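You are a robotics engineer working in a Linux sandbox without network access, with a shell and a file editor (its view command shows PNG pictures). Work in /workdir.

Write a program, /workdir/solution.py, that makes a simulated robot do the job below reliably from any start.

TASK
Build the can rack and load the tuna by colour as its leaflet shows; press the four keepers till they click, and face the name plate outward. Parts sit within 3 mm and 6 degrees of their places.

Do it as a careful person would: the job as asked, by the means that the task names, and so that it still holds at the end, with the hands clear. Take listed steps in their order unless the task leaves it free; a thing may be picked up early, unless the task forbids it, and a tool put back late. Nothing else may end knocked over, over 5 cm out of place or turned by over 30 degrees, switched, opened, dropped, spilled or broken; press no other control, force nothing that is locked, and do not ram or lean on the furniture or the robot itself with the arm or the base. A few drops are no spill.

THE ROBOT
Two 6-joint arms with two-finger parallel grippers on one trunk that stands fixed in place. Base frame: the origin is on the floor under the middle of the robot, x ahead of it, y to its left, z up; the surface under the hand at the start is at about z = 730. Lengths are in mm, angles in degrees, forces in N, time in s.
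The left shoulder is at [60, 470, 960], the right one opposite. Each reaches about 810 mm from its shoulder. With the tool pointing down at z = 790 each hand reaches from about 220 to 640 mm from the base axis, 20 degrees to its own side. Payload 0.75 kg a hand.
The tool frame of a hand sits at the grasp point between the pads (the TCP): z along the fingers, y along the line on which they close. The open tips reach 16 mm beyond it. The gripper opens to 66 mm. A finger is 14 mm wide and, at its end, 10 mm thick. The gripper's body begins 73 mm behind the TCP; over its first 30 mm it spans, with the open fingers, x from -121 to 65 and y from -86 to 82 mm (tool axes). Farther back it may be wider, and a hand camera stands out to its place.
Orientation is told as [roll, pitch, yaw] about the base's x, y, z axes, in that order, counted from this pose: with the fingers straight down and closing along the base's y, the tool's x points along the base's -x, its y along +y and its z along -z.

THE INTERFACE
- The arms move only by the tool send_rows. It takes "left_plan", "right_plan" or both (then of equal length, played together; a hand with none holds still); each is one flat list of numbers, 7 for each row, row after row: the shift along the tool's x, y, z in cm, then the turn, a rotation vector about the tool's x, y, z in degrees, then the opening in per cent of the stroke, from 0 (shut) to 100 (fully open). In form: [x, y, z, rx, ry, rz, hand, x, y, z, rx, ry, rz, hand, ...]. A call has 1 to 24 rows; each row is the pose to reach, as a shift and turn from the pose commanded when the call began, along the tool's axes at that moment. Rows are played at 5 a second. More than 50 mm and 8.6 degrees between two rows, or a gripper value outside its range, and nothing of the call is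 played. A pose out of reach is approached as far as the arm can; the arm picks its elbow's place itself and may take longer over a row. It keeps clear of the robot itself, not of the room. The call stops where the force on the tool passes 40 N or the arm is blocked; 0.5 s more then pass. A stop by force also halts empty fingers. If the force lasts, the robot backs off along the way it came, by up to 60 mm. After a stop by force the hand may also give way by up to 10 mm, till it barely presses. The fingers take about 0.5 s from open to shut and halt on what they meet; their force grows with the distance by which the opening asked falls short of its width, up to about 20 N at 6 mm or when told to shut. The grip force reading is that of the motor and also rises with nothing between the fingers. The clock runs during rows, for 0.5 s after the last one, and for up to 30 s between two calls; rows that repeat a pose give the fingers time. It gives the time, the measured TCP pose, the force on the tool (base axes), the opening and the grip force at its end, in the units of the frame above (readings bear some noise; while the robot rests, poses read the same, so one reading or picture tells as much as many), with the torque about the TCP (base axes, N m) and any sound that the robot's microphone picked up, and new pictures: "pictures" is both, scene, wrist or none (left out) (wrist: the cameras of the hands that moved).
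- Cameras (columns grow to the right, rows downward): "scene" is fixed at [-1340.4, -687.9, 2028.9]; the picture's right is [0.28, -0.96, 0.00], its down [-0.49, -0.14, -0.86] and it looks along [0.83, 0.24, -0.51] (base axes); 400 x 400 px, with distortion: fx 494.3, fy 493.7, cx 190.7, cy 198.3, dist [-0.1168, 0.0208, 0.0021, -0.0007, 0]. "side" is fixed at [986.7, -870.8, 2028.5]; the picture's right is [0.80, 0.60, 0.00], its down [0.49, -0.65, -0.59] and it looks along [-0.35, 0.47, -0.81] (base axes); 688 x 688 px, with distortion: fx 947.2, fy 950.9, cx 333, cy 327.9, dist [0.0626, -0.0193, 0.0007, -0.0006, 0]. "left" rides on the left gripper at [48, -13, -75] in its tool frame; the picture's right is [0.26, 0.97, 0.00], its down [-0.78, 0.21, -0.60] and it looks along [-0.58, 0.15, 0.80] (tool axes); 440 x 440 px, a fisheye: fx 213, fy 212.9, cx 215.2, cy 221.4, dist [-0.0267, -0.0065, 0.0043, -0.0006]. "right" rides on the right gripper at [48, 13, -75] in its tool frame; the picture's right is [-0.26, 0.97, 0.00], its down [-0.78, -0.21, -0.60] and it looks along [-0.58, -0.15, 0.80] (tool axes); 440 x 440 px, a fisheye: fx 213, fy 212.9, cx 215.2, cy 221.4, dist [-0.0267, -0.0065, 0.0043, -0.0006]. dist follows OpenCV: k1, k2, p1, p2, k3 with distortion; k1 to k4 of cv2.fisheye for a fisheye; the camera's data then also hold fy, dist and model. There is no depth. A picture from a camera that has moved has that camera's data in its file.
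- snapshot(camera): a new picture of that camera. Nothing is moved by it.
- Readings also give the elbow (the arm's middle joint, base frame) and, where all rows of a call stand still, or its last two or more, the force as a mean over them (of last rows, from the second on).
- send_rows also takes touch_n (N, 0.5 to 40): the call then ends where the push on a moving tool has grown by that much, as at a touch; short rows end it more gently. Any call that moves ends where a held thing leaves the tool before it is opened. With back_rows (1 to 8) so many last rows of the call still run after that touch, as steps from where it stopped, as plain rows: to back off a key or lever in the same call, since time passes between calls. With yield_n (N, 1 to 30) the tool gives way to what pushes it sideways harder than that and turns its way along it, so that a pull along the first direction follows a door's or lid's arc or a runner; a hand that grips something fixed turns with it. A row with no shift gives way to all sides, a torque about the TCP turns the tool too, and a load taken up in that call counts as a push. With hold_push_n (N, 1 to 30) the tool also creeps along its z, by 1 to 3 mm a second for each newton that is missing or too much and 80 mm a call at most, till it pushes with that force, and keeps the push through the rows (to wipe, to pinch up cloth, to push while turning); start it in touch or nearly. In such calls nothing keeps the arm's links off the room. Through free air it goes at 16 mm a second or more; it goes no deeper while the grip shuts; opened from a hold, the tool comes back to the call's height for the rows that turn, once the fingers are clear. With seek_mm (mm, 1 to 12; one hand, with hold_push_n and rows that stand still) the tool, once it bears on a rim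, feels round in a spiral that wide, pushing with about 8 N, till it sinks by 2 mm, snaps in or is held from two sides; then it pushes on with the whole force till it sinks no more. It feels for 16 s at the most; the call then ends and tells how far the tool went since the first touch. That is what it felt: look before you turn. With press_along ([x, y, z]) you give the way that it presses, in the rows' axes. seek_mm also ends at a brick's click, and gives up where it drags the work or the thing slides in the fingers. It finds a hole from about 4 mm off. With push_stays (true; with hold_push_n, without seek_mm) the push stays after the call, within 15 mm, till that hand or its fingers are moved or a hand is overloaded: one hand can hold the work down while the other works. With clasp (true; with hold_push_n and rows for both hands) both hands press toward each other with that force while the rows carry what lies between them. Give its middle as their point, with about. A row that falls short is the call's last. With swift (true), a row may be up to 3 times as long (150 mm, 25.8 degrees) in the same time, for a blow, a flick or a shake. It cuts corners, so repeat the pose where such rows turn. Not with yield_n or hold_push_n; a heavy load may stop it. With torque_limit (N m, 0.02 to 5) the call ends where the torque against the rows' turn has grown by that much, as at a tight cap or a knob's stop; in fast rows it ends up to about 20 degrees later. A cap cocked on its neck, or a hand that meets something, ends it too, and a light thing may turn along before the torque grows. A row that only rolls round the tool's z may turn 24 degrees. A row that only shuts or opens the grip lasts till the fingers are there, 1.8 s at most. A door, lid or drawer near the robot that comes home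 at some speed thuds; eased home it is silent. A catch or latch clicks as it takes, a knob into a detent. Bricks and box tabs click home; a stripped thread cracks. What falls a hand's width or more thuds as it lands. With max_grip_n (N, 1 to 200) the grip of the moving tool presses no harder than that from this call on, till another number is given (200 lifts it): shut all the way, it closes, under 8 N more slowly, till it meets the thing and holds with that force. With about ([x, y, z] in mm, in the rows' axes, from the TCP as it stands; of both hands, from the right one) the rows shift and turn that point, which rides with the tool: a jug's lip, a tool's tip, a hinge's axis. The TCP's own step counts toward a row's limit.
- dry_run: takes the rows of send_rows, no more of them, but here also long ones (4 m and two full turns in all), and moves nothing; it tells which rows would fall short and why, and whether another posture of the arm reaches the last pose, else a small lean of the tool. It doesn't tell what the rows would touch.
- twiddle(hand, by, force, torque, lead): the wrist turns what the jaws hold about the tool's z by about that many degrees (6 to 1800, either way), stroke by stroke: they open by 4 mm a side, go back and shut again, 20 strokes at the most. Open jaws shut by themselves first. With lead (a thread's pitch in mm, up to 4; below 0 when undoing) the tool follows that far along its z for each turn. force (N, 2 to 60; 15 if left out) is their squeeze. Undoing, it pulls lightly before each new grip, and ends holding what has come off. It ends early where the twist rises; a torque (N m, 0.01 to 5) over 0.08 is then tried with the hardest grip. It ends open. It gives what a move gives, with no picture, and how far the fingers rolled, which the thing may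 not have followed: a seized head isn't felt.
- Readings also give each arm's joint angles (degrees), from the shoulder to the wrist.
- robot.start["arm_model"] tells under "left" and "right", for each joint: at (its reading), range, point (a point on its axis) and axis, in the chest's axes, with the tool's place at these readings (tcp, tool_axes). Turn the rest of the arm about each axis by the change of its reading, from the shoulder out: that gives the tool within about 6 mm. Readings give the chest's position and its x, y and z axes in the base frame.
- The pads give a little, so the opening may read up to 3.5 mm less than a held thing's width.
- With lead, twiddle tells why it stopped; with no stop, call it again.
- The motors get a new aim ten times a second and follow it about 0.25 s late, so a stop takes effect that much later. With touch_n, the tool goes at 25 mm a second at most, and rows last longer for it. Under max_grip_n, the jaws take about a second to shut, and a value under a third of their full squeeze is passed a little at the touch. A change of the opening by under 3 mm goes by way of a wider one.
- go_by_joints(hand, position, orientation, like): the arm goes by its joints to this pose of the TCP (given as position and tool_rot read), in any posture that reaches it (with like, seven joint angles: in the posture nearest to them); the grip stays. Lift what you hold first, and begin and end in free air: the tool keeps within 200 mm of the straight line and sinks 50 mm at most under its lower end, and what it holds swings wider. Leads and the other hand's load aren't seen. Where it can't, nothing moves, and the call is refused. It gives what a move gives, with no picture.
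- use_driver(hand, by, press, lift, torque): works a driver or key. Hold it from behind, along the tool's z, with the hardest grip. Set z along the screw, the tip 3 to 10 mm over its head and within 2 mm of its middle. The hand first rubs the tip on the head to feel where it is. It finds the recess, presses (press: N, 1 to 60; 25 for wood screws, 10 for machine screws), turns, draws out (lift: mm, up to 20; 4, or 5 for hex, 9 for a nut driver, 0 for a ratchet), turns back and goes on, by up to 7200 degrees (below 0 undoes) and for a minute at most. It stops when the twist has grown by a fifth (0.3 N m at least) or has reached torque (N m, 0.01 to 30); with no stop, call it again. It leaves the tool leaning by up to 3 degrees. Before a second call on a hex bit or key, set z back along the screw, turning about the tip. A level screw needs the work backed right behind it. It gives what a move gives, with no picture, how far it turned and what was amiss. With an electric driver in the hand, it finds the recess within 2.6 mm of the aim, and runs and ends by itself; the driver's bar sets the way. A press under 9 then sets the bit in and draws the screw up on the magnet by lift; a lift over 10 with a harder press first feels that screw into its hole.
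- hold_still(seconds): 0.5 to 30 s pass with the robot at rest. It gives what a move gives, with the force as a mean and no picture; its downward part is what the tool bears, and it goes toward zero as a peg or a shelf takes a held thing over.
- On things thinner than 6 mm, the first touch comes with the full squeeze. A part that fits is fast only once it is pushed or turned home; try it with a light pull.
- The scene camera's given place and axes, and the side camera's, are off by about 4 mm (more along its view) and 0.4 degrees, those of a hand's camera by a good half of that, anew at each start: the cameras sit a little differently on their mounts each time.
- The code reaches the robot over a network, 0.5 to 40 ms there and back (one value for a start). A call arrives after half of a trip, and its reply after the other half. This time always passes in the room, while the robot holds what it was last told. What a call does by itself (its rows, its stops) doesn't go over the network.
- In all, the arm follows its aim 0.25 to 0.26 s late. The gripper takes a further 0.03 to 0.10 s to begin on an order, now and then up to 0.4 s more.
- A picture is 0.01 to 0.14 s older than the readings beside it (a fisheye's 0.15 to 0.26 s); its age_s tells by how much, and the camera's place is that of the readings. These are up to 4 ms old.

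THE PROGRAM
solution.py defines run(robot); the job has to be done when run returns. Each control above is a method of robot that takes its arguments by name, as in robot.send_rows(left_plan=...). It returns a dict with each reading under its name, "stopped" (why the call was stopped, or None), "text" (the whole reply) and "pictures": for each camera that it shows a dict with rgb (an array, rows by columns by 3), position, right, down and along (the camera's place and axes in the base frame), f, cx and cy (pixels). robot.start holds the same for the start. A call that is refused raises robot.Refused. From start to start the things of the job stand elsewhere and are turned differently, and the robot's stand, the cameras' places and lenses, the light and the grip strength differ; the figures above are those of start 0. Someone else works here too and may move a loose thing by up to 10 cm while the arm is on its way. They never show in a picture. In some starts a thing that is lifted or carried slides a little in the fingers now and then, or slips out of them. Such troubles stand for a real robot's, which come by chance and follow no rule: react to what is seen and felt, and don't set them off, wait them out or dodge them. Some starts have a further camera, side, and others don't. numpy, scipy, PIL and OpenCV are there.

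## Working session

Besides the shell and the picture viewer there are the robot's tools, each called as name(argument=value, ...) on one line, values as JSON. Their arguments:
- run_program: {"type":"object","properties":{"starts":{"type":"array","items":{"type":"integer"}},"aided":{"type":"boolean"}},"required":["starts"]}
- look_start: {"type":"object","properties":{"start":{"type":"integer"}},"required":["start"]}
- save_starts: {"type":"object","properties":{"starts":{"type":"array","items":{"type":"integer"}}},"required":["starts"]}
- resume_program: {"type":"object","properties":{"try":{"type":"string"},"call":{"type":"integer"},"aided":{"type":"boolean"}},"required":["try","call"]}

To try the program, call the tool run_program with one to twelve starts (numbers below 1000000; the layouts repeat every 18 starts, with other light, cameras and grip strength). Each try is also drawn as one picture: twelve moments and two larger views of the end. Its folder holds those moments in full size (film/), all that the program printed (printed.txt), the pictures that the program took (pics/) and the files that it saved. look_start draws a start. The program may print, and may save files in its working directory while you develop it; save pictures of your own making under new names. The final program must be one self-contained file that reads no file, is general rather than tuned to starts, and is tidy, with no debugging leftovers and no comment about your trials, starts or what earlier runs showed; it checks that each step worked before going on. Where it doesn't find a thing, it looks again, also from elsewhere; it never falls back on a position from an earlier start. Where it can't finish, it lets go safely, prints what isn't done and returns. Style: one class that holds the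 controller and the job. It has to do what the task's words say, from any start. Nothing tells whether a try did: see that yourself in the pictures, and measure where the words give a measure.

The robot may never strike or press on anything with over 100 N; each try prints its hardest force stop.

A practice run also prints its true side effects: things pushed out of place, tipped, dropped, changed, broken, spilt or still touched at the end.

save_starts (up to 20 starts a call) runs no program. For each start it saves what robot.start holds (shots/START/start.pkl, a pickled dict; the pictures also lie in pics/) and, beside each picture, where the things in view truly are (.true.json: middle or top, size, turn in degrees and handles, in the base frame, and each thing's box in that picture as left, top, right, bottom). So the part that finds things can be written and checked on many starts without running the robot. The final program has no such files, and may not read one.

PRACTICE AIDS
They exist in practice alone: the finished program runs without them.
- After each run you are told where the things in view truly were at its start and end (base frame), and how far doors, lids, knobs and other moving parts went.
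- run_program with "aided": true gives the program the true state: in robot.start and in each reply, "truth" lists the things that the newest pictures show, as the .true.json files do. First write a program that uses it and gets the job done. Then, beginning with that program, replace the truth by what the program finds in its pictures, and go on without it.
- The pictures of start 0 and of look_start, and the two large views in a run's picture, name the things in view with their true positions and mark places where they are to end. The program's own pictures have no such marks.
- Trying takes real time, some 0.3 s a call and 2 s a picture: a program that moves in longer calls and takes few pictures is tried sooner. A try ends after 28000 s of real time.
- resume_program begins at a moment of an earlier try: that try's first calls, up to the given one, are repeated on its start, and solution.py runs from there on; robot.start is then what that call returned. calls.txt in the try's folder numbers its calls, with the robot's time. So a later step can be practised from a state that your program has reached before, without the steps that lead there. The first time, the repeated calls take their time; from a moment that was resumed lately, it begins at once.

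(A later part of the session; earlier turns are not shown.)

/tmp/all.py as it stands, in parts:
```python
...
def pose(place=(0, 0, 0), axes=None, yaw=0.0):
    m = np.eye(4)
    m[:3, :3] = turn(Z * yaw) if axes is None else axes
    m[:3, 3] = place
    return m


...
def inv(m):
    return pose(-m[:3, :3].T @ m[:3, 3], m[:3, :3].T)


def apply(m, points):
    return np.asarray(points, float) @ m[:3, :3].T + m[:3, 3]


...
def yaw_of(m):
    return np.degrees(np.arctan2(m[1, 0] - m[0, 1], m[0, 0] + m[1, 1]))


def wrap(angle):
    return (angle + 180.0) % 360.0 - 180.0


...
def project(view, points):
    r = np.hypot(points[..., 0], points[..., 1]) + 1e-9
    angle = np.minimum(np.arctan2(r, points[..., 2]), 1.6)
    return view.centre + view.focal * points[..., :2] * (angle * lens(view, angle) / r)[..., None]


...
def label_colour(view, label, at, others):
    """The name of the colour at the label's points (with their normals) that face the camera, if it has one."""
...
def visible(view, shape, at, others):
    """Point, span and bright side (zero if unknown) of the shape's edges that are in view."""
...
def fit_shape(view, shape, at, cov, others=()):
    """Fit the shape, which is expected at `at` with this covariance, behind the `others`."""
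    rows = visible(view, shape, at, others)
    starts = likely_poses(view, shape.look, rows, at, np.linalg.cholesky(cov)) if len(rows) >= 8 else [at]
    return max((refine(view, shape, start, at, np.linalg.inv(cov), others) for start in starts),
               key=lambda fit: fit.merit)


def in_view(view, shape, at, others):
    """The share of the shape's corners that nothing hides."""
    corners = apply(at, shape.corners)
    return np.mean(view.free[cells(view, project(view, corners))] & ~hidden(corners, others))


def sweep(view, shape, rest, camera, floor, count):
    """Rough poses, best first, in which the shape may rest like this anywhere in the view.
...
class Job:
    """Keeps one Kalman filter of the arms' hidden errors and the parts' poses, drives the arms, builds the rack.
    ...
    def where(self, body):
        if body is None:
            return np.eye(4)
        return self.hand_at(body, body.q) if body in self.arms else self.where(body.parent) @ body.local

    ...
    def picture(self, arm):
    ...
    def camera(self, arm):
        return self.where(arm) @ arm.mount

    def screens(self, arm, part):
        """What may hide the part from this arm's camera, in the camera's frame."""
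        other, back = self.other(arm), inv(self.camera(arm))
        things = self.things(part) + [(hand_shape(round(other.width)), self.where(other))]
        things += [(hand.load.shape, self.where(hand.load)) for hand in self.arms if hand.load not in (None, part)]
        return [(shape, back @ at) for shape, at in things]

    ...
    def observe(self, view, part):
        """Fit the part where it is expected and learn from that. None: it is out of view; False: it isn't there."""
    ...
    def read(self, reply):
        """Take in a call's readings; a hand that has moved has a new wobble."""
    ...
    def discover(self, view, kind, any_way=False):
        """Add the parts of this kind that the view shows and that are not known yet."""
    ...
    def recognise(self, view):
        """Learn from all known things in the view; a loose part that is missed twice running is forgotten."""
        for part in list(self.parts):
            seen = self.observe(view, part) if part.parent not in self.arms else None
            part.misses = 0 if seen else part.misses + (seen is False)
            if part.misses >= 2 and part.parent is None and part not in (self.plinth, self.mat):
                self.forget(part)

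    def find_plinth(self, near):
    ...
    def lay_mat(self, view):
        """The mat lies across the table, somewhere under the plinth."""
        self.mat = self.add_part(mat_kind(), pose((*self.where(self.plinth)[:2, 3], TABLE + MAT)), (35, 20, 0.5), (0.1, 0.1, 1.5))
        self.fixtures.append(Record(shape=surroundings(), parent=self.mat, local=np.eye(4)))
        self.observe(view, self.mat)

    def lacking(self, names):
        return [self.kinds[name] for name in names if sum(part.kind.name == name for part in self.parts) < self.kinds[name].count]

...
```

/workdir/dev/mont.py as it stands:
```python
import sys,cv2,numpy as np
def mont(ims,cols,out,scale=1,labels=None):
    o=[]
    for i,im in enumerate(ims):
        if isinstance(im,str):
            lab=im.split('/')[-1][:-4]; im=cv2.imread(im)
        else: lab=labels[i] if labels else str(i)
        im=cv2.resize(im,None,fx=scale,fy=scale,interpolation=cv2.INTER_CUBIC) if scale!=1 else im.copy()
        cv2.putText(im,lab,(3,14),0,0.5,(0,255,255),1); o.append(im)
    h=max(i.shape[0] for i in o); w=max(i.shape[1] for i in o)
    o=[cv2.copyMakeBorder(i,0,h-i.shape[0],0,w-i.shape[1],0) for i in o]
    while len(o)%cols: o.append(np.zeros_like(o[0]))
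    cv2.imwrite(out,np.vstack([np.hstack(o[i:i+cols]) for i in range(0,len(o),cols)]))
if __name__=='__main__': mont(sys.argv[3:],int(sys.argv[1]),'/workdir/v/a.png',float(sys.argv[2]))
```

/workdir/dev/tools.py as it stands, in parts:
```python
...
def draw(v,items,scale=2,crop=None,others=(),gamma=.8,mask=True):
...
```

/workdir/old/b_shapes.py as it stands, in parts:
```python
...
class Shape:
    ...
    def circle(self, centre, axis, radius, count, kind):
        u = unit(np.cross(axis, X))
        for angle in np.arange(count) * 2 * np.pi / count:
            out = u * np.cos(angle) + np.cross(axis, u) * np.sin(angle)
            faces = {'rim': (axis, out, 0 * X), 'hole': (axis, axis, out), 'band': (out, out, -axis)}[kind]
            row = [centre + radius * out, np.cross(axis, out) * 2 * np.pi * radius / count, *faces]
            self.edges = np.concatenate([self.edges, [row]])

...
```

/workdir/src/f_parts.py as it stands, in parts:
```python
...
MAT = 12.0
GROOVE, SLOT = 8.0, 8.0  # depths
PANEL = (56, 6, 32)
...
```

```bash
cd /workdir; cut -c1-220 runs/011_start5/log.txt; wc runs/011_start1/log.txt; cut -c1-200 runs/011_start1/log.txt | head -75
```

```text
  5 p1     12s search [rod, side, plate, can] [10]
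  7 p2     19s  discover view keeper -> [keeper6] (241 2 739)0.59
  9 p3     34s  discover view can -> [can7, can8, can9, can10] red(366 -372 779)1.00 blue(368 -310 779)0.99 blue(477 -373 779)0.84 yellow(479 -249 779)0.82
 11 p4     45s  discover view can -> [can11, can12] green(366 -432 779)0.98 yellow(474 -433 779)0.83
 13 p5     55s  discover view keeper -> [keeper13, keeper14, keeper15] (564 -456 753)0.60 (695 -360 743)0.65 (455 -480 739)0.47
 15 p6     66s  discover view can -> [can16] red(476 -311 779)1.00
 19 p8     82s  discover view rod -> [rod17, rod18] (437 228 759)0.78 (477 225 760)0.72
 19 p8     82s  discover view side -> [side19] (564 222 745)0.89
 21 p9     92s  discover view rod -> [rod20, rod21] (362 222 760)0.72 (402 222 759)0.63
 25 p11   108s  forget side19 -> None 
 25 p11   108s fill #0side
 25 p11   108s  search [side] [10] True 
 27 p12   114s   discover view side -> [side22, side23] (318 -26 736)0.68 (317 -81 736)0.62
 27 p12   114s  plan [side22, side23] #0side -> None 
  263  4446 24020 runs/011_start1/log.txt
  5 p1     11s search [rod, side, plate, can] [10]
  9 p3     33s  discover view can -> [can6, can7, can8, can9] red(326 -314 779)1.00 green(325 -190 779)0.98 blue(325 -252 779)0.98 red(436 -251 779)0.88 blue(437 -312 779)0.85
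  9 p3     33s  discover view keeper -> [keeper11] (306 -460 741)0.78
 11 p4     46s  discover view can -> [can12] green(327 -375 779)1.00
 11 p4     46s  discover view keeper -> [keeper13] (404 -443 742)0.68
 13 p5     58s  discover view can -> [can14] yellow(436 -373 779)0.94
 15 p6     69s  discover view can -> [can15] yellow(433 -189 779)0.96
 15 p6     69s  discover view keeper -> [keeper16, keeper17] (530 -340 753)0.75 (595 -428 739)0.73
 17 p7     82s  discover view side -> [side18] (509 282 746)0.83
 19 p8     88s  discover view rod -> [rod19, rod20] (386 280 759)0.77 (426 280 759)0.75
 23 p9    102s  discover view rod -> [rod21, rod22] (347 279 759)0.70 (307 279 759)0.71
 27 p11   117s  discover view side -> [side23] (563 279 746)0.71
 27 p11   117s fill #0side
 27 p11   117s  plan [side18, side23] #0side -> [L[(39 0 70)](-0.3 0.0 -1.0) c2.8 play22, R[(14 0 42)](0.7 0.0 -0.7) c6.0 play16, R[(14 0 42)](0.7 0.0 -0.7) c1.1 play22] 
 27 p11   117s  pick L[(39 0 70)](-0.3 0.0 -1.0) c2.8 play22
 29 p12   124s   check L side18 -> True share 0.89 errP (-1.9 -0.9 1.0) tilt 0
 31 p13   125s   check L side18 -> True share 0.89 errP (-1.7 -0.9 1.0) tilt 0
 32 p13   127s   grab side18 L[(39 0 70)](-0.3 0.0 -1.0) c2.8 play22 -> True width 11.9
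 34 p14   129s   check L side18 -> True share 0.89 held (0.0 0.1 -0.4 -0.0 0.1 0.1) errP (-2.2 -1.1 0.7) tilt 0
 34 p14   129s  plan [side18] #0side -> [L[(38 0 67)](-0.3 -0.0 -1.0) c0.0 play, R[(14 0 42)](0.9 0.0 -0.5) c5.4 play16, R[(14 0 42)](0.9 0.0 -0.5) c1.9 play22] 
 34 p14   129s  hand_over side18 R[(14 0 42)](0.9 0.0 -0.5) c5.4 play16
 37 p15   139s   check L side18 -> True share 0.68 held (0.1 0.1 -0.3 -0.1 0.0 0.1) errP (0.3 -0.3 -2.0) tilt 86
 42 p16   157s   check R side18 -> False share 0.68 held (0.1 0.1 -0.3 -0.1 0.0 0.1) errP (0.4 -0.8 -1.6) tilt 86
 43 p16   159s   grab side18 R[(14 0 42)](0.9 0.0 -0.5) c5.4 play16 -> False width 28.2
 43 p16   159s  plan [side18] #0side -> [L[(38 0 67)](-0.3 -0.0 -1.0) c0.0 play, R[(14 0 42)](0.9 0.0 -0.5) c5.1 play16, R[(14 0 42)](0.9 0.0 -0.5) c1.8 play22] 
 43 p16   159s  hand_over side18 R[(14 0 42)](0.9 0.0 -0.5) c5.1 play16
 48 p17   173s   check L side18 -> True share 0.67 held (0.0 0.2 -0.2 -0.0 -0.0 0.1) errP (0.2 -0.2 -1.1) tilt 86
 52 p18   190s   check R side18 -> True share 0.46 held (0.1 0.2 -0.1 0.0 -0.0 0.1) errP (1.7 -0.8 -0.1) tilt 86
 54 p19   192s   check R side18 -> True share 0.50 held (-0.1 0.2 -0.2 -0.1 0.3 0.1) errP (2.0 -0.3 -0.1) tilt 86
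 55 p19   193s   grab side18 R[(14 0 42)](0.9 0.0 -0.5) c5.1 play16 -> True width 11.6
 61 p20   208s   check R side18 -> True share 0.59 held (0.4 0.2 -0.2 -0.0 -0.1 -0.0) errP (1.3 -1.3 -0.2) tilt 86
 61 p20   208s  plan [side18] #0side -> [R[(14 0 42)](0.9 -0.0 -0.5) c0.0 play, R[(14 0 42)](0.9 -0.0 -0.5) c1.7 play22] 
 61 p20   208s  put side18 #0side R[(14 0 42)](0.9 -0.0 -0.5) c1.7 play22
 64 p21   215s   check R side18 -> True share 0.55 held (0.4 0.1 -0.2 0.0 -0.2 -0.0) vs place (0.8 1.2 29.5)(0.5 0.2 -0.2) errP (0.9 -0.1 -0.0) tilt 1
 66 p22   217s   check R side18 -> True share 0.57 held (0.4 0.1 -0.2 0.0 -0.1 0.0) vs place (-2.5 0.8 16.7)(0.2 2.9 -0.0) errP (0.7 -0.4 0.1) tilt 3
 67 p22   222s   seat R [5] -> None left (-0.2 -0.6 -0.7)F(2 -0 7)
 68 p23   222s   check R side18 -> True share 0.56 held (0.4 0.1 -0.2 0.1 -0.1 0.0) vs place (-0.3 -0.6 -0.8)(-0.2 0.1 0.1) errP (0.7 -0.5 -0.4) tilt 0
 68 p23   222s   let_go R #0side R[(14 0 42)](0.9 -0.0 -0.5) c1.7 play22
 72 p24   226s    check R side18 -> True share 0.74 vs place (0.3 -0.2 -3.5)(0.2 0.1 0.1) errP (1.3 -0.4 0.9) tilt 0
 72 p24   226s fill #1side
 72 p24   226s  plan [side23] #1side -> [L[(14 0 42)](0.0 0.0 -1.0) c0.8 play22, L[(14 0 42)](0.0 0.0 -1.0) c0.7 play22] 
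 72 p24   226s  pick L[(14 0 42)](0.0 0.0 -1.0) c0.8 play22
 74 p25   231s   check L side23 -> True share 0.90 errP (-2.2 -1.5 0.7) tilt 0
 76 p26   233s   check L side23 -> True share 0.76 errP (-2.1 -1.4 0.7) tilt 0
 77 p26   234s   grab side23 L[(14 0 42)](0.0 0.0 -1.0) c0.8 play22 -> True width 11.7
 79 p27   236s   check L side23 -> True share 0.85 held (0.3 0.1 -0.5 0.2 -0.1 0.1) errP (-1.5 -1.4 0.6) tilt 1
 79 p27   236s  plan [side23] #1side -> [L[(14 0 39)](0.0 0.0 -1.0) c0.0 play, L[(14 0 39)](0.0 0.0 -1.0) c0.8 play22] 
 79 p27   236s  put side23 #1side L[(14 0 39)](0.0 0.0 -1.0) c0.8 play22
 81 p28   241s   check L side23 -> True share 0.87 held (0.3 0.0 -0.4 0.2 -0.0 0.1) vs place (1.7 2.0 31.2)(0.1 -0.0 -0.2) errP (-0.1 -0.1 0.7) tilt 0
 83 p29   242s   check L side23 -> True share 0.88 held (0.3 0.0 -0.4 0.2 -0.0 0.1) vs place (-2.9 0.6 16.8)(-0.2 3.0 -0.2) errP (-0.4 -0.3 0.3) tilt 3
 84 p29   247s   seat L [5] -> None left (0.0 0.4 -3.1)F(9 -6 -3)
 85 p30   247s   check L side23 -> True share 0.81 held (0.3 0.0 -0.5 0.2 -0.0 0.1) vs place (0.1 0.7 -4.3)(-0.1 -0.3 0.1) errP (0.1 0.8 -0.7) tilt 0
 85 p30   247s   let_go L #1side L[(14 0 39)](0.0 0.0 -1.0) c0.8 play22
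 89 p31   251s    check L side23 -> True share 0.82 vs place (-0.6 0.4 -4.1)(-0.1 0.3 0.1) errP (-0.1 0.4 0.5) tilt 0
 89 p31   251s fill #2rod
 89 p31   251s  plan [rod19, rod20, rod21, rod22] #2rod -> [L[(0 25 0)](0.0 0.0 -1.0) c3.0 play22, L[(0 25 0)](0.0 0.0 -1.0) c2.3 play22] 
 89 p31   251s  pick L[(0 25 0)](0.0 0.0 -1.0) c3.0 play22
 91 p32   262s   check L rod19 -> True share 0.65 errP (-1.7 -1.1 0.5) tilt 0
 93 p33   264s   check L rod19 -> True share 0.63 errP (-1.7 -1.0 0.5) tilt 0
 95 p34   265s   check L rod19 -> True share 0.65 errP (-1.6 -0.8 0.4) tilt 0
 96 p34   266s   grab rod19 L[(0 25 0)](0.0 0.0 -1.0) c3.0 play22 -> True width 9.0
 98 p35   268s   check L rod19 -> True share 0.65 held (-0.1 0.5 -0.1 -0.2 -0.0 0.1) errP (-1.5 -0.7 0.1) tilt 1
 98 p35   268s  plan [rod19] #2rod -> [L[(-0 25 -0)](0.0 -0.0 -1.0) c0.0 play, L[(-0 25 -0)](0.0 -0.0 -1.0) c2.4 play22] 
 98 p35   268s  put rod19 #2rod L[(-0 25 -0)](0.0 -0.0 -1.0) c2.4 play22
103 p36   287s   check L rod19 -> True share 0.60 held (-0.2 0.6 0.2 -0.1 0.0 0.1) vs place (-1.2 -2.3 35.9)(0.2 -0.2 -0.4) errP (1.0 0.0 -1.2) tilt 76
105 p37   289s   check L rod19 -> True share 0.64 held (-0.2 0.7 0.3 -0.2 0.0 0.1) vs place (-0.6 -0.9 16.0)(-0.1 -0.2 -0.2) errP (1.6 -0.5 -1.1) tilt 76
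106 p37   293s   seat L [2] -> None left (1.3 -0.2 0.1)F(-1 0 1)
107 p38   293s   check L rod19 -> True share 0.65 held (-0.2 0.6 0.3 -0.3 0.0 0.1) vs place (1.4 -0.1 0.4)(-0.6 -0.1 0.1) errP (1.5 0.3 -0.7) tilt 76
107 p38   293s   let_go L #2rod L[(-0 25 -0)](0.0 -0.0 -1.0) c2.4 play22
111 p39   298s    check L rod19 -> True share 0.78 vs place (1.2 0.8 -3.0)(0.2 -0.2 0.2) errP (0.4 0.1 0.9) tilt 68
111 p39   298s fill #3rod
111 p39   298s  plan [rod20, rod21, rod22] #3rod -> [L[(0 25 0)](0.0 0.0 -1.0) c3.1 play22, L[(0 25 0)](0.0 0.0 -1.0) c2.2 play22] 
111 p39   298s  pick L[(0 25 0)](0.0 0.0 -1.0) c3.1 play22
114 p40   314s   check L rod20 -> True share 0.70 errP (-1.0 -0.8 0.6) tilt 0
116 p41   316s   check L rod20 -> True share 0.71 errP (-1.0 -0.8 0.6) tilt 0
```

View /workdir/runs/011_start1/film.png

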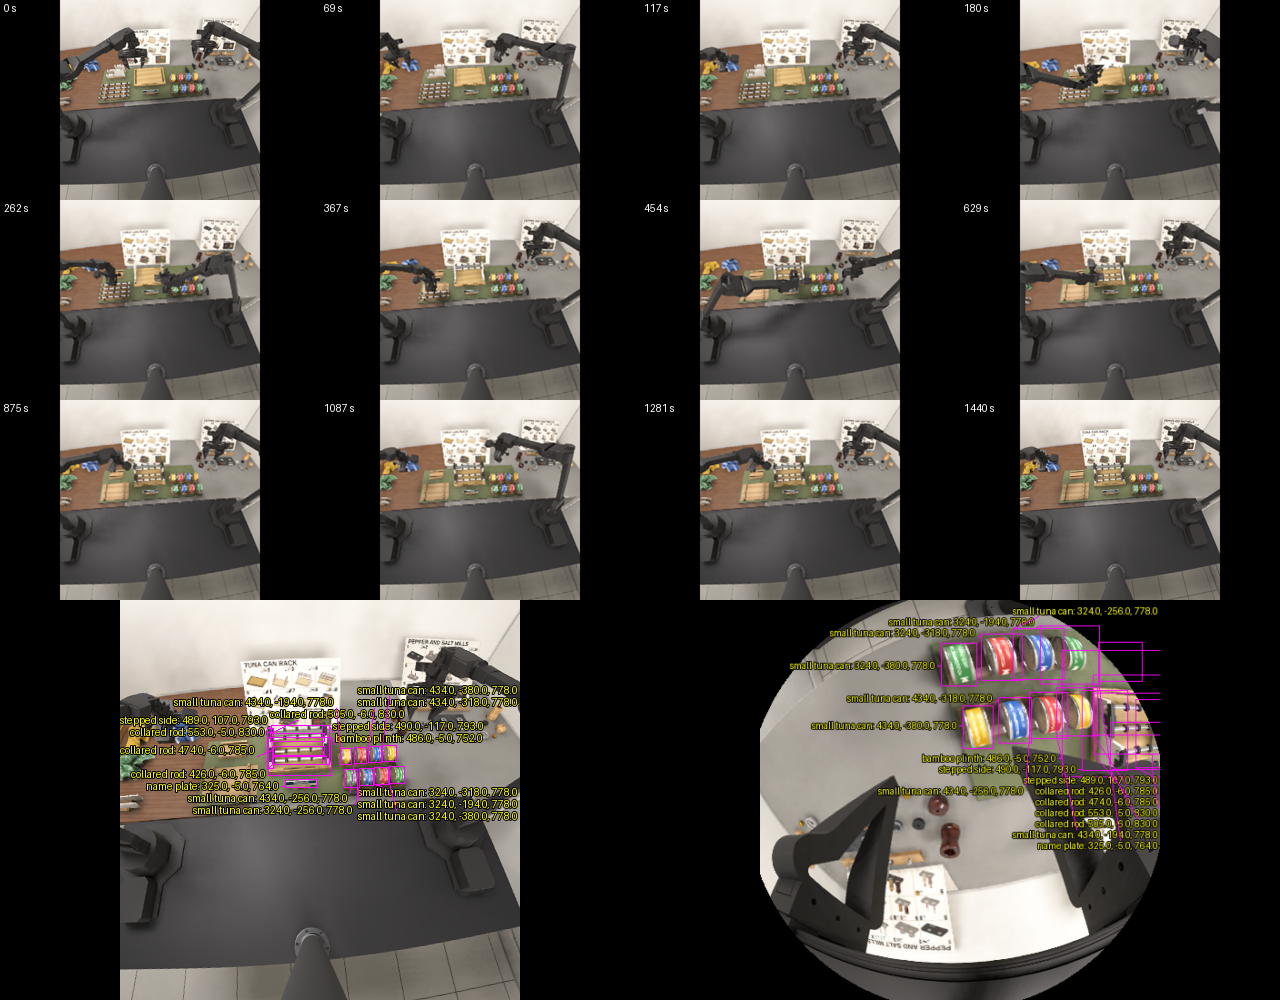

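```bash
cd /workdir; grep -n "" runs/011_start1/log.txt | sed -n '76,263p' | grep -v " pick \| put \| let_go \| hand_over \|check L rod\|rod.*grab\|seat L \[2\] -> None left (.*)F(-\?[0-2] -\?[0-2] -\?[0-3])" | sed 's/-> True share//; s/^[0-9]*: *//; s/  */ /g' | cut -c1-170 | sed -n '8,120p'
```

```text
144 p52 371s grab rod21 L[(0 25 0)](0.0 0.0 -1.0) c3.0 play22 -> True width 8.9
146 p53 372s plan [rod21] #4rod -> [L[(-0 24 -1)](0.0 -0.0 -1.0) c0.0 play, L[(-0 24 -1)](0.0 -0.0 -1.0) c2.6 play22] 
154 p56 391s seat L [2] -> None left (0.8 0.5 -0.4)F(-3 4 2)
159 p58 396s fill #5rod
159 p58 396s plan [rod22] #5rod -> [L[(0 25 0)](0.0 0.0 -1.0) c3.7 play6, L[(0 25 0)](0.0 0.0 -1.0) c2.4 play22] 
169 p61 410s grab rod22 L[(0 25 0)](0.0 0.0 -1.0) c3.7 play6 -> True width 9.1
171 p62 412s plan [rod22] #5rod -> [L[(-0 25 -0)](-0.0 0.0 -1.0) c0.0 play, L[(-0 25 -0)](-0.0 0.0 -1.0) c2.5 play22] 
180 p66 425s seat L [2] -> None left (0.2 0.0 -0.7)F(-1 5 2)
185 p68 430s fill #6keeper
185 p68 430s plan [keeper11, keeper13, keeper16, keeper17] #6keeper -> [R[(27 0 7)](-0.7 0.0 -0.7) c2.1 play22, L[(0 0 3)](-0.5 0.0 -0.9) c5.0 play16, L[(0 0 3)](-0.5 0.0
185 p68 430s inspect keeper13
187 p69 435s forget keeper13 -> None 
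191 p71 447s discover view keeper -> [keeper24, keeper25] (404 -445 741)0.74 (310 -409 741)0.62
191 p71 447s plan [keeper11, keeper16, keeper17, keeper24] #6keeper -> [R[(26 0 8)](-0.5 0.0 -0.9) c1.9 play22, L[(0 0 3)](-0.7 0.0 -0.7) c5.0 play16, L[(0 0 3)](-0.7 0.0
191 p71 447s inspect keeper24
193 p72 454s forget keeper24 -> None 
193 p72 454s discover view keeper -> [keeper26] (404 -444 740)0.64
193 p72 454s plan [keeper11, keeper16, keeper17, keeper25] #6keeper -> [R[(26 0 8)](-0.3 0.0 -1.0) c1.6 play22, L[(0 0 3)](-0.7 0.0 -0.7) c5.3 play16, L[(0 0 3)](-0.7 0.0
193 p72 454s inspect keeper11
195 p73 461s forget keeper11 -> None 
195 p73 461s discover view keeper -> [keeper27] (305 -459 741)0.88
195 p73 461s plan [keeper16, keeper17, keeper25, keeper26] #6keeper -> [R[(27 0 7)](-0.7 0.0 -0.7) c2.2 play22, L[(0 0 3)](-0.5 0.0 -0.9) c5.0 play16, L[(0 0 3)](-0.5 0.0
197 p74 468s check R keeper26 0.57
199 p75 470s check R keeper26 0.57
201 p76 471s check R keeper26 0.54
202 p76 472s grab keeper26 R[(27 0 7)](-0.7 0.0 -0.7) c2.2 play22 -> True width 11.2
204 p77 474s check R keeper26 0.72 held (-0.3 0.0 -0.8 0.2 -0.1 0.0)
204 p77 474s plan [keeper26] #6keeper -> [R[(25 0 6)](-0.7 0.0 -0.7) c0.0 play, L[(0 0 3)](-0.5 0.0 -0.9) c5.0 play16, L[(0 0 3)](-0.5 0.0 -0.9) c0.9 play22] 
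208 p78 486s check R keeper26 0.83 held (-0.4 0.1 -1.3 0.8 0.0 0.0)
210 p79 491s check L keeper26 0.50 held (-0.7 0.1 -1.4 0.8 -0.3 0.0)
212 p80 492s check L keeper26 0.57 held (-0.9 0.1 -1.4 0.9 -0.8 0.0)
214 p81 493s check L keeper26 0.65 held (-1.3 0.1 -1.0 0.8 -0.6 0.1)
215 p81 495s grab keeper26 L[(0 0 3)](-0.5 0.0 -0.9) c5.0 play16 -> True width 17.5
219 p82 503s check L keeper26 0.71 held (-0.0 0.1 0.3 0.3 -0.1 0.5)
219 p82 503s plan [keeper26] #6keeper -> [L[(-0 0 5)](-0.5 0.0 -0.9) c0.0 play, L[(-0 0 5)](-0.5 0.0 -0.9) c1.0 play22] 
221 p83 507s check L keeper26 0.82 held (-0.1 0.1 0.3 0.4 0.3 0.5) vs place (0.8 1.2 32.5)(0.1 0.5 0.2)
223 p84 509s check L keeper26 0.75 held (-0.2 0.1 0.2 0.3 0.4 0.5) vs place (-0.1 0.7 15.8)(-0.1 0.2 -0.0)
224 p84 513s seat L [2] -> None left (0.2 -1.2 4.1)F(-3 2 23)
225 p85 513s check L keeper26 0.68 held (-0.1 0.0 0.2 0.4 0.4 0.5) vs place (0.0 -0.7 4.1)(-0.0 -0.6 -0.0)
226 p85 519s !! send_rows None ['heard: snap']
226 p85 519s seat L [2] -> None left (0.6 1.7 -4.4)F(-3 2 18)
227 p86 519s check L keeper26 0.75 held (-0.1 0.0 0.3 0.4 0.5 0.5) vs place (1.1 1.4 -4.3)(0.2 0.4 0.3)
231 p87 525s check L keeper26 0.78 vs place (0.8 0.7 -4.5)(0.3 0.5 0.3)
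231 p87 525s fill #7keeper
231 p87 525s plan [keeper16, keeper17, keeper25, keeper27] #7keeper -> [R[(0 0 3)](-0.3 0.0 -1.0) c1.1 play22, R[(0 0 3)](-0.3 0.0 -1.0) c0.8 play22] 
231 p87 525s inspect keeper16
233 p88 529s forget keeper16 -> None 
233 p88 529s discover view keeper -> [keeper28] (531 -340 753)0.88
233 p88 529s plan [keeper17, keeper25, keeper27, keeper28] #7keeper -> [R[(0 0 3)](-0.3 0.0 -1.0) c1.1 play22, R[(0 0 3)](-0.3 0.0 -1.0) c0.8 play22] 
235 p89 535s check R keeper28 0.84
237 p90 536s check R keeper28 0.77
239 p91 538s check R keeper28 0.74
240 p91 539s grab keeper28 R[(0 0 3)](-0.3 0.0 -1.0) c1.1 play22 -> True width 17.4
242 p92 540s check R keeper28 0.82 held (0.1 0.0 -0.5 -0.5 -0.1 0.1)
242 p92 540s plan [keeper28] #7keeper -> [R[(-3 -0 3)](-0.3 -0.0 -1.0) c0.0 play, R[(-3 -0 3)](-0.3 -0.0 -1.0) c0.9 play22] 
245 p93 548s check R keeper28 0.75 held (0.1 0.0 -0.4 -0.5 -0.1 0.1) vs place (-3.9 -0.3 34.7)(-0.2 0.2 0.2)
247 p94 549s check R keeper28 0.68 held (0.0 0.1 -0.4 -0.6 -0.0 0.0) vs place (-3.4 0.4 15.4)(-0.2 0.4 0.1)
249 p95 551s check R keeper28 0.69 held (0.0 0.1 -0.4 -0.6 0.0 0.0) vs place (-0.7 0.7 14.7)(-0.1 -0.2 0.1)
250 p95 555s !! send_rows None ['heard: snap']
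250 p95 555s seat R [2] -> None left (0.3 -0.5 -2.5)F(4 4 19)
251 p96 555s check R keeper28 0.72 held (0.3 0.1 -0.5 -0.6 0.7 0.0) vs place (0.6 -0.5 -2.6)(-0.4 0.7 -0.1)
255 p97 560s check R keeper28 0.79 vs place (0.4 -0.7 -3.0)(-0.1 1.3 0.1)
255 p97 560s fill #8keeper
255 p97 560s plan [keeper17, keeper25, keeper27] #8keeper -> [R[(26 0 8)](-0.3 0.0 -1.0) c1.8 play22, L[(0 0 3)](-0.7 0.0 -0.7) c5.3 play16, L[(0 0 3)](-0.7 0.0 -0.7) c1.
257 p98 566s check R keeper27 0.52
259 p99 567s check R keeper27 0.62
261 p100 568s check R keeper27 0.62
262 p100 570s grab keeper27 R[(26 0 8)](-0.3 0.0 -1.0) c1.8 play22 -> True width 11.5
264 p101 571s check R keeper27 0.92 held (0.1 0.4 -0.9 -1.2 -0.4 0.4)
264 p101 571s plan [keeper27] #8keeper -> [R[(24 0 6)](-0.3 -0.0 -1.0) c0.0 play, L[(0 0 3)](-0.7 0.0 -0.7) c5.5 play16, L[(0 0 3)](-0.7 0.0 -0.7) c1.3 play22] 
268 p102 585s check R keeper27 0.50 held (-0.2 0.4 -0.3 -1.0 -0.6 0.4)
271 p103 593s check L keeper27 0.73 held (0.1 0.4 -0.5 -1.1 1.1 0.3)
273 p104 595s check L keeper27 0.70 held (-0.0 0.3 -1.1 -1.2 1.9 0.1)
274 p104 596s grab keeper27 L[(0 0 3)](-0.7 0.0 -0.7) c5.5 play16 -> True width 17.7
280 p105 611s check L keeper27 0.83 held (0.7 -0.0 0.9 0.1 -0.9 0.3)
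280 p105 611s plan [keeper27] #8keeper -> [L[(1 -0 5)](-0.7 -0.0 -0.7) c0.0 play, L[(1 -0 5)](-0.7 -0.0 -0.7) c1.1 play22] 
282 p106 616s check L keeper27 0.76 held (0.9 -0.0 1.0 0.2 -1.1 0.4) vs place (3.1 0.8 34.1)(-0.1 -0.3 0.8)
284 p107 618s check L keeper27 0.73 held (1.1 -0.0 1.1 0.0 -1.2 0.5) vs place (-0.7 0.9 14.9)(-0.2 -0.1 -0.0)
285 p107 623s seat L [2] -> None left (2.2 -4.4 7.5)F(-0 1 20)
286 p108 623s check L keeper27 0.67 held (1.1 -0.0 1.1 0.1 -1.3 0.5) vs place (1.9 -4.6 7.3)(-0.4 -0.8 -0.2)
287 p108 629s !! send_rows None ['heard: snap']
287 p108 629s seat L [2] -> None left (1.5 1.7 -3.2)F(6 -4 12)
288 p109 629s check L keeper27 0.70 held (1.1 -0.0 1.0 0.1 -1.3 0.5) vs place (1.6 1.2 -3.2)(-0.2 0.0 0.1)
292 p110 633s check L keeper27 0.78 vs place (1.0 0.9 -4.0)(0.1 -0.4 0.3)
292 p110 633s fill #9keeper
292 p110 633s plan [keeper17, keeper25] #9keeper -> [R[(25 3 6)](-0.0 -1.0 0.0) c3.0 play6, L[(27 2 6)](-0.7 -0.7 0.0) c3.7 play16, R[(0 0 3)](0.0 0.0 -1.0) c4.1 play16, 
292 p110 633s inspect keeper17
294 p111 638s forget keeper17 -> None 
294 p111 638s discover view keeper -> [keeper29] (598 -428 738)0.80
294 p111 638s plan [keeper25, keeper29] #9keeper -> [R[(25 -3 6)](-0.0 1.0 0.0) c3.4 play6, L[(27 -2 6)](-0.7 0.7 0.0) c3.5 play16, R[(0 0 3)](0.0 0.0 -1.0) c4.1 play16, 
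296 p112 645s check R keeper29 0.57
300 p113 648s check R keeper29 0.61
304 p114 651s check R keeper29 0.69
306 p114 654s grab keeper29 R[(25 -3 6)](-0.0 1.0 0.0) c3.4 play6 -> True width 10.8
308 p115 655s check R keeper29 0.87 held (-0.2 0.2 -0.2 -0.9 1.2 -0.6)
308 p115 655s plan [keeper29] #9keeper -> [R[(25 -3 5)](0.0 1.0 -0.0) c0.0 play, L[(27 -2 6)](-0.7 0.7 0.0) c3.5 play16, R[(0 0 3)](0.0 0.0 -1.0) c4.1 play16, R[(0 0 3)](
312 p116 667s check R keeper29 0.73 held (-0.3 -0.0 -0.2 -0.9 1.1 -0.1)
314 p117 673s check L keeper29 0.52 held (-0.7 3.3 -0.3 -0.6 0.8 -0.1)
316 p118 675s check L keeper29 0.46 held (-3.1 3.0 -0.3 -0.1 0.5 0.7)
318 p119 676s check L keeper29 0.53 held (-3.1 2.7 -0.4 0.0 0.4 0.5)
319 p119 678s grab keeper29 L[(27 -2 6)](-0.7 0.7 0.0) c3.5 play16 -> True width 10.6
323 p120 686s check L keeper29 0.70 held (0.7 -1.3 0.0 -0.1 0.0 3.3)
323 p120 686s plan [keeper29] #9keeper -> [L[(26 -3 5)](-0.7 0.7 -0.0) c0.0 play, R[(0 0 3)](0.0 0.0 -1.0) c4.0 play16, R[(0 0 3)](0.0 0.0 -1.0) c0.7 play22] 
325 p121 690s check L keeper29 -> None share 0.70 held (0.7 -1.3 0.0 -0.1 0.0 3.3)
327 p122 694s check R keeper29 0.82 held (-1.6 -0.0 0.1 -0.6 1.3 0.8)
329 p123 695s check R keeper29 0.81 held (-1.6 -0.2 0.1 -0.7 1.4 0.2)
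331 p124 696s check R keeper29 0.83 held (-1.6 -0.1 0.2 -0.7 1.4 0.3)
332 p124 698s grab keeper29 R[(0 0 3)](0.0 0.0 -1.0) c4.0 play16 -> True width 17.4
336 p125 704s check R keeper29 0.77 held (0.3 0.2 -0.3 0.3 0.2 0.0)
336 p125 704s plan [keeper29] #9keeper -> [R[(-1 0 2)](-0.0 0.0 -1.0) c0.0 play, R[(-1 0 2)](-0.0 0.0 -1.0) c0.8 play22] 
338 p126 707s check R keeper29 0.76 held (0.3 0.1 -0.5 0.3 -0.2 0.0) vs place (-1.1 -0.1 33.6)(-0.1 0.4 -0.2)
340 p127 709s check R keeper29 0.74 held (0.4 0.1 -0.7 0.3 0.0 -0.0) vs place (-0.1 -0.5 14.7)(-0.0 -0.2 0.1)
341 p127 713s !! send_rows None ['heard: snap']
```

```bash
cd /workdir
ls runs/011_start5/pics | head -30 | tr '\n' ' '; ls runs/011_start1/pics | wc -l; cat > dev/rec.py <<'EOF'
def load(run):
    run=glob.glob('/workdir/runs/'+run+'*')[0]; start,rec=pickle.load(open(run+'/rec.pkl','rb')); return run,start,rec
def picfile(run,k,cam):
    return f'{run}/pics/{k:03d}_{cam}.png'
class Replay:
    class Refused(Exception): pass
    def __init__(s,run):
        s.run,s.start,s.rec=load(run); s.k=0; s.files=sorted(f for f in glob.glob(s.run+'/pics/*.png') if not os.path.basename(f).startswith('000')); s.n=0
    def next(s):
        if s.k>=len(s.rec): raise StopIteration
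        name,kw,r=s.rec[s.k]; s.k+=1
        if name=='snapshot':
            cam=kw['camera']; f=s.files[s.n]; s.n+=1; assert f.endswith(cam+'.png'),f
            r=dict(r,pictures={cam:dict(r['pictures'][cam],rgb=cv2.imread(f)[...,::-1])})
        return name,kw,r
    def __getattr__(s,name):
        def call(**k):
            n,kw,r=s.next(); assert n==name,('diverged',s.k,n,name); return r
        return call
def open_loop(job):
    """next recorded picture, whatever the code asked for"""
    R=job.robot
    while R.rec[R.k][0]!='snapshot': job.read(R.next()[2])
    return job.picture(job.arms[R.rec[R.k][1]['camera']=='right'])
def overlay(job,view,scale=1.5,parts=None,crop=None):
    back=inv(job.camera(view.arm)); im=draw(view,[],scale,mask=False)
    for k,p in enumerate(parts or job.parts):
        at=back@job.where(p); rows=visible(view,p.shape,at,job.screens(view.arm,p))
        for px in project(view,apply(at,rows[:,0])): cv2.circle(im,tuple((((px+.5)*scale-.5)*16).round().astype(int)),9,[(0,0,255),(255,0,255),(0,255,0),(0,128,255)][k%4],-1,cv2.LINE_AA,4)
    if crop: im=im[int(crop[0]*scale):int(crop[1]*scale),int(crop[2]*scale):int(crop[3]*scale)]
    return im
EOF
cat > dev/s4.py <<'EOF'
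exec(open('/workdir/dev/tools.py').read()); exec(open('/workdir/dev/rec.py').read())
job=Job(Replay(sys.argv[1])); Job.look_at=lambda s,*a,**k: open_loop(s)
view=job.find_plinth((0,0)); job.lay_mat(view); ims=[overlay(job,view,1)]
for i in range(11):
    view=open_loop(job); n0=list(job.parts); job.recognise(view)
    for kind in job.lacking(['rod','side','plate','can','keeper']): job.discover(view,kind)
    ims.append(overlay(job,view,1))
mont([im[20:340,20:420] for im in ims],4,'/workdir/v/a.png')
EOF
sed -i 's/GROOVE, SLOT = 8.0, 8.0/GROOVE, SLOT = 12.0, 12.0/' src/f_parts.py; OMP_NUM_THREADS=1 python dev/s4.py 011_start5
```

```text
000_left.json 000_left.png 000_right.json 000_right.png 000_scene.json 000_scene.png 000_side.json 000_side.png 006_right.json 006_right.png 009_right.json 009_right.png 012_right.json 012_right.png 015_right.json 015_right.png 018_right.json 018_right.png 021_right.json 021_right.png 024_right.json 024_right.png 027_left.json 027_left.png 030_left.json 030_left.png 033_left.json 033_left.png 036_left.json 036_left.png 506
```

View /workdir/v/a.png

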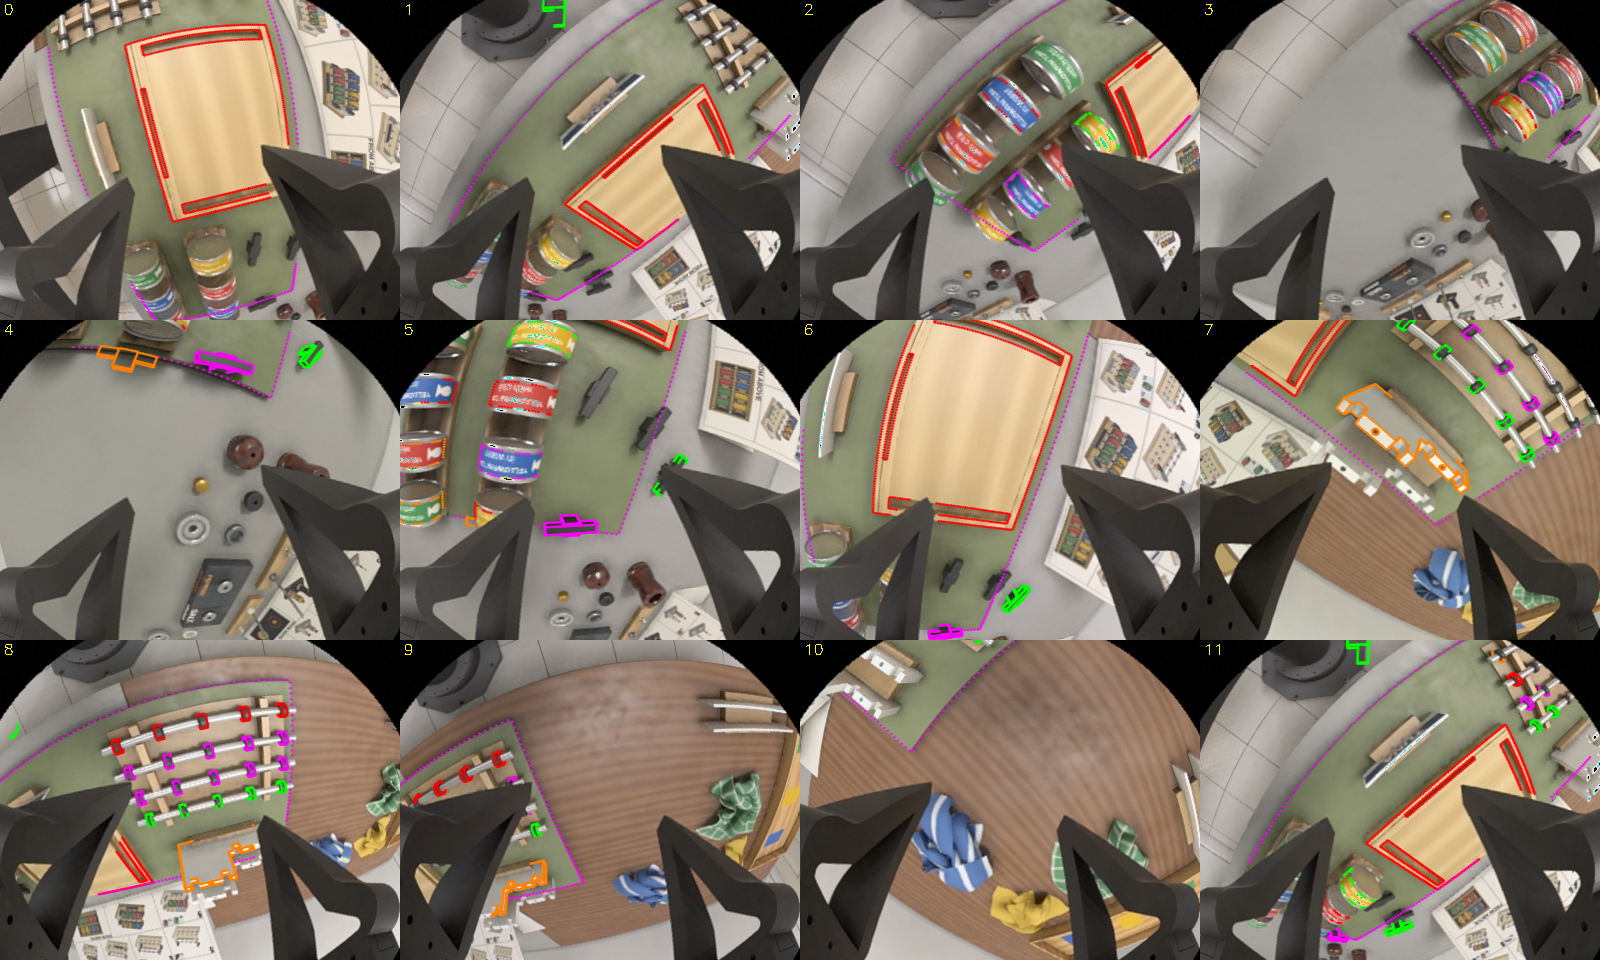

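```bash
cd /workdir; cat > dev/s5.py <<'EOF'
exec(open('/workdir/dev/tools.py').read()); exec(open('/workdir/dev/rec.py').read())
job=Job(Replay(sys.argv[1])); Job.look_at=lambda s,*a,**k: open_loop(s)
view=job.find_plinth((0,0)); job.lay_mat(view); ims=[];labs=[]
TR=[('plate',-161,0,0),('side',28,282,-90),('side',80,282,-90)]
for i in range(10):
    view=open_loop(job); job.observe(view,job.plinth); job.observe(view,job.mat); cam=job.camera(view.arm); P=job.where(job.plinth)
    for name,x,y,yaw in TR:
        K=job.kinds[name]; at=inv(cam)@P@pose((x,y,-20),yaw=yaw)@K.rests[0]; scr=job.screens(view.arm,None)
        if name=='side' and x==80: scr=scr+[(K.shape,inv(cam)@P@pose((28,y,-20),yaw=yaw)@K.rests[0])]
        iv=in_view(view,K.shape,at,job.screens(view.arm,None))
        if iv<.5: continue
        root=np.kron(np.eye(2),cam[:3,:3].T)*np.r_[4,4,2,1.5,1.5,2]; f=fit_shape(view,K.shape,at,root@root.T,scr+[(K.stand,at)])
        sw=[np.linalg.norm(r[:3,3]-(cam@f.at)[:3,3])+abs(wrap(yaw_of(r)-yaw)) for r in sweep(view,K.shape,K.rests[0],cam,job.floor,8)]
        print(i+1,name,x,'iv %.2f share %.2f seen %.0f weak %.2f paint %.2f'%(iv,f.share,f.seen,f.weakest,f.paint),None if K.label is None else label_colour(view,K.label,f.at,scr),'sweep',np.round(sw))
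        c=project(view,apply(f.at,K.shape.middle)).astype(int).clip(70,370); cr=(c[1]-70,c[1]+70,c[0]-70,c[0]+70)
        view.rgb=view.rgb.clip(0,255); ims.append(draw(view,[(K.shape,f.at)],2.8,cr,scr+[(K.stand,at)],1,False)); labs.append('%d %s'%(i+1,name))
mont(ims[:8],4,'/workdir/v/a.png',1,labs)
EOF
OMP_NUM_THREADS=1 python dev/s5.py 011_start1;  OMP_NUM_THREADS=1 python dev/s5.py 011_start5
```

```text
1 plate -161 iv 1.00 share 0.80 seen 366 weak 0.73 paint 0.85 None sweep [233. 225. 215. 237. 179. 184. 210. 363.]
2 plate -161 iv 0.50 share 0.80 seen 77 weak 0.70 paint 0.71 None sweep [376. 355. 247. 399. 345. 240. 362. 251.]
6 plate -161 iv 0.88 share 0.97 seen 202 weak 0.95 paint 0.86 None sweep [37.  5. 66. 66. 22. 63. 71. 90.]
6 side 28 iv 1.00 share 0.84 seen 231 weak 0.68 paint 0.93 None sweep [425. 485. 444. 460. 211. 495. 303. 534.]
6 side 80 iv 1.00 share 0.78 seen 204 weak 0.74 paint 0.86 None sweep [412. 530. 435. 451. 179. 539. 283. 573.]
7 side 28 iv 1.00 share 0.85 seen 408 weak 0.80 paint 0.97 None sweep [  2. 316. 129. 312.  21. 325. 302.  26.]
7 side 80 iv 0.78 share 0.76 seen 214 weak 0.55 paint 0.84 None sweep [ 52. 366.  92. 363.  53. 374. 343.  56.]
8 side 28 iv 0.50 share 0.81 seen 162 weak 0.67 paint 0.93 None sweep [161. 161. 206. 164. 222. 201. 167. 222.]
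9 side 28 iv 1.00 share 0.62 seen 214 weak 0.29 paint 0.93 None sweep [293. 293. 234. 281. 345. 305. 264. 255.]
9 side 80 iv 1.00 share 0.49 seen 122 weak 0.36 paint 0.62 None sweep [336. 336. 282. 323. 395. 349. 304. 293.]
10 side 28 iv 1.00 share 0.81 seen 313 weak 0.75 paint 0.95 None sweep [ 4. 18. 34. 48. 26. 53. 71. 87.]
10 side 80 iv 1.00 share 0.72 seen 226 weak 0.63 paint 0.86 None sweep [51. 52. 58. 67. 58.  2. 83. 35.]
1 plate -161 iv 1.00 share 0.78 seen 362 weak 0.63 paint 0.78 None sweep [391. 265. 365. 433. 232. 232. 247. 353.]
6 plate -161 iv 0.50 share 0.92 seen 132 weak 0.34 paint 0.93 None sweep [ 18.  32. 508. 153. 106. 141. 127. 462.]
7 side 28 iv 1.00 share 0.89 seen 410 weak 0.80 paint 0.94 None sweep [  5. 311. 312.  78. 308.  33.  21.  79.]
7 side 80 iv 1.00 share 0.77 seen 245 weak 0.65 paint 0.84 None sweep [ 50. 363. 363. 130. 348.  56.  52. 131.]
8 side 28 iv 0.75 share 0.79 seen 156 weak 0.63 paint 0.77 None sweep [168. 205. 163. 162. 201. 173. 187. 378.]
8 side 80 iv 0.75 share 0.68 seen 75 weak 0.56 paint 0.95 None sweep [218. 256. 214. 214. 252. 222. 233. 429.]
9 side 28 iv 0.69 share 0.79 seen 148 weak 0.70 paint 0.95 None sweep [206. 202. 216. 211. 286. 286. 383. 228.]
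9 side 80 iv 0.91 share 0.61 seen 114 weak 0.48 paint 0.74 None sweep [256. 253. 264. 260. 327. 328. 434. 275.]
10 side 80 iv 0.52 share 0.75 seen 113 weak 0.59 paint 0.80 None sweep [ 62. 249. 252.  27. 229. 280. 289. 152.]
```

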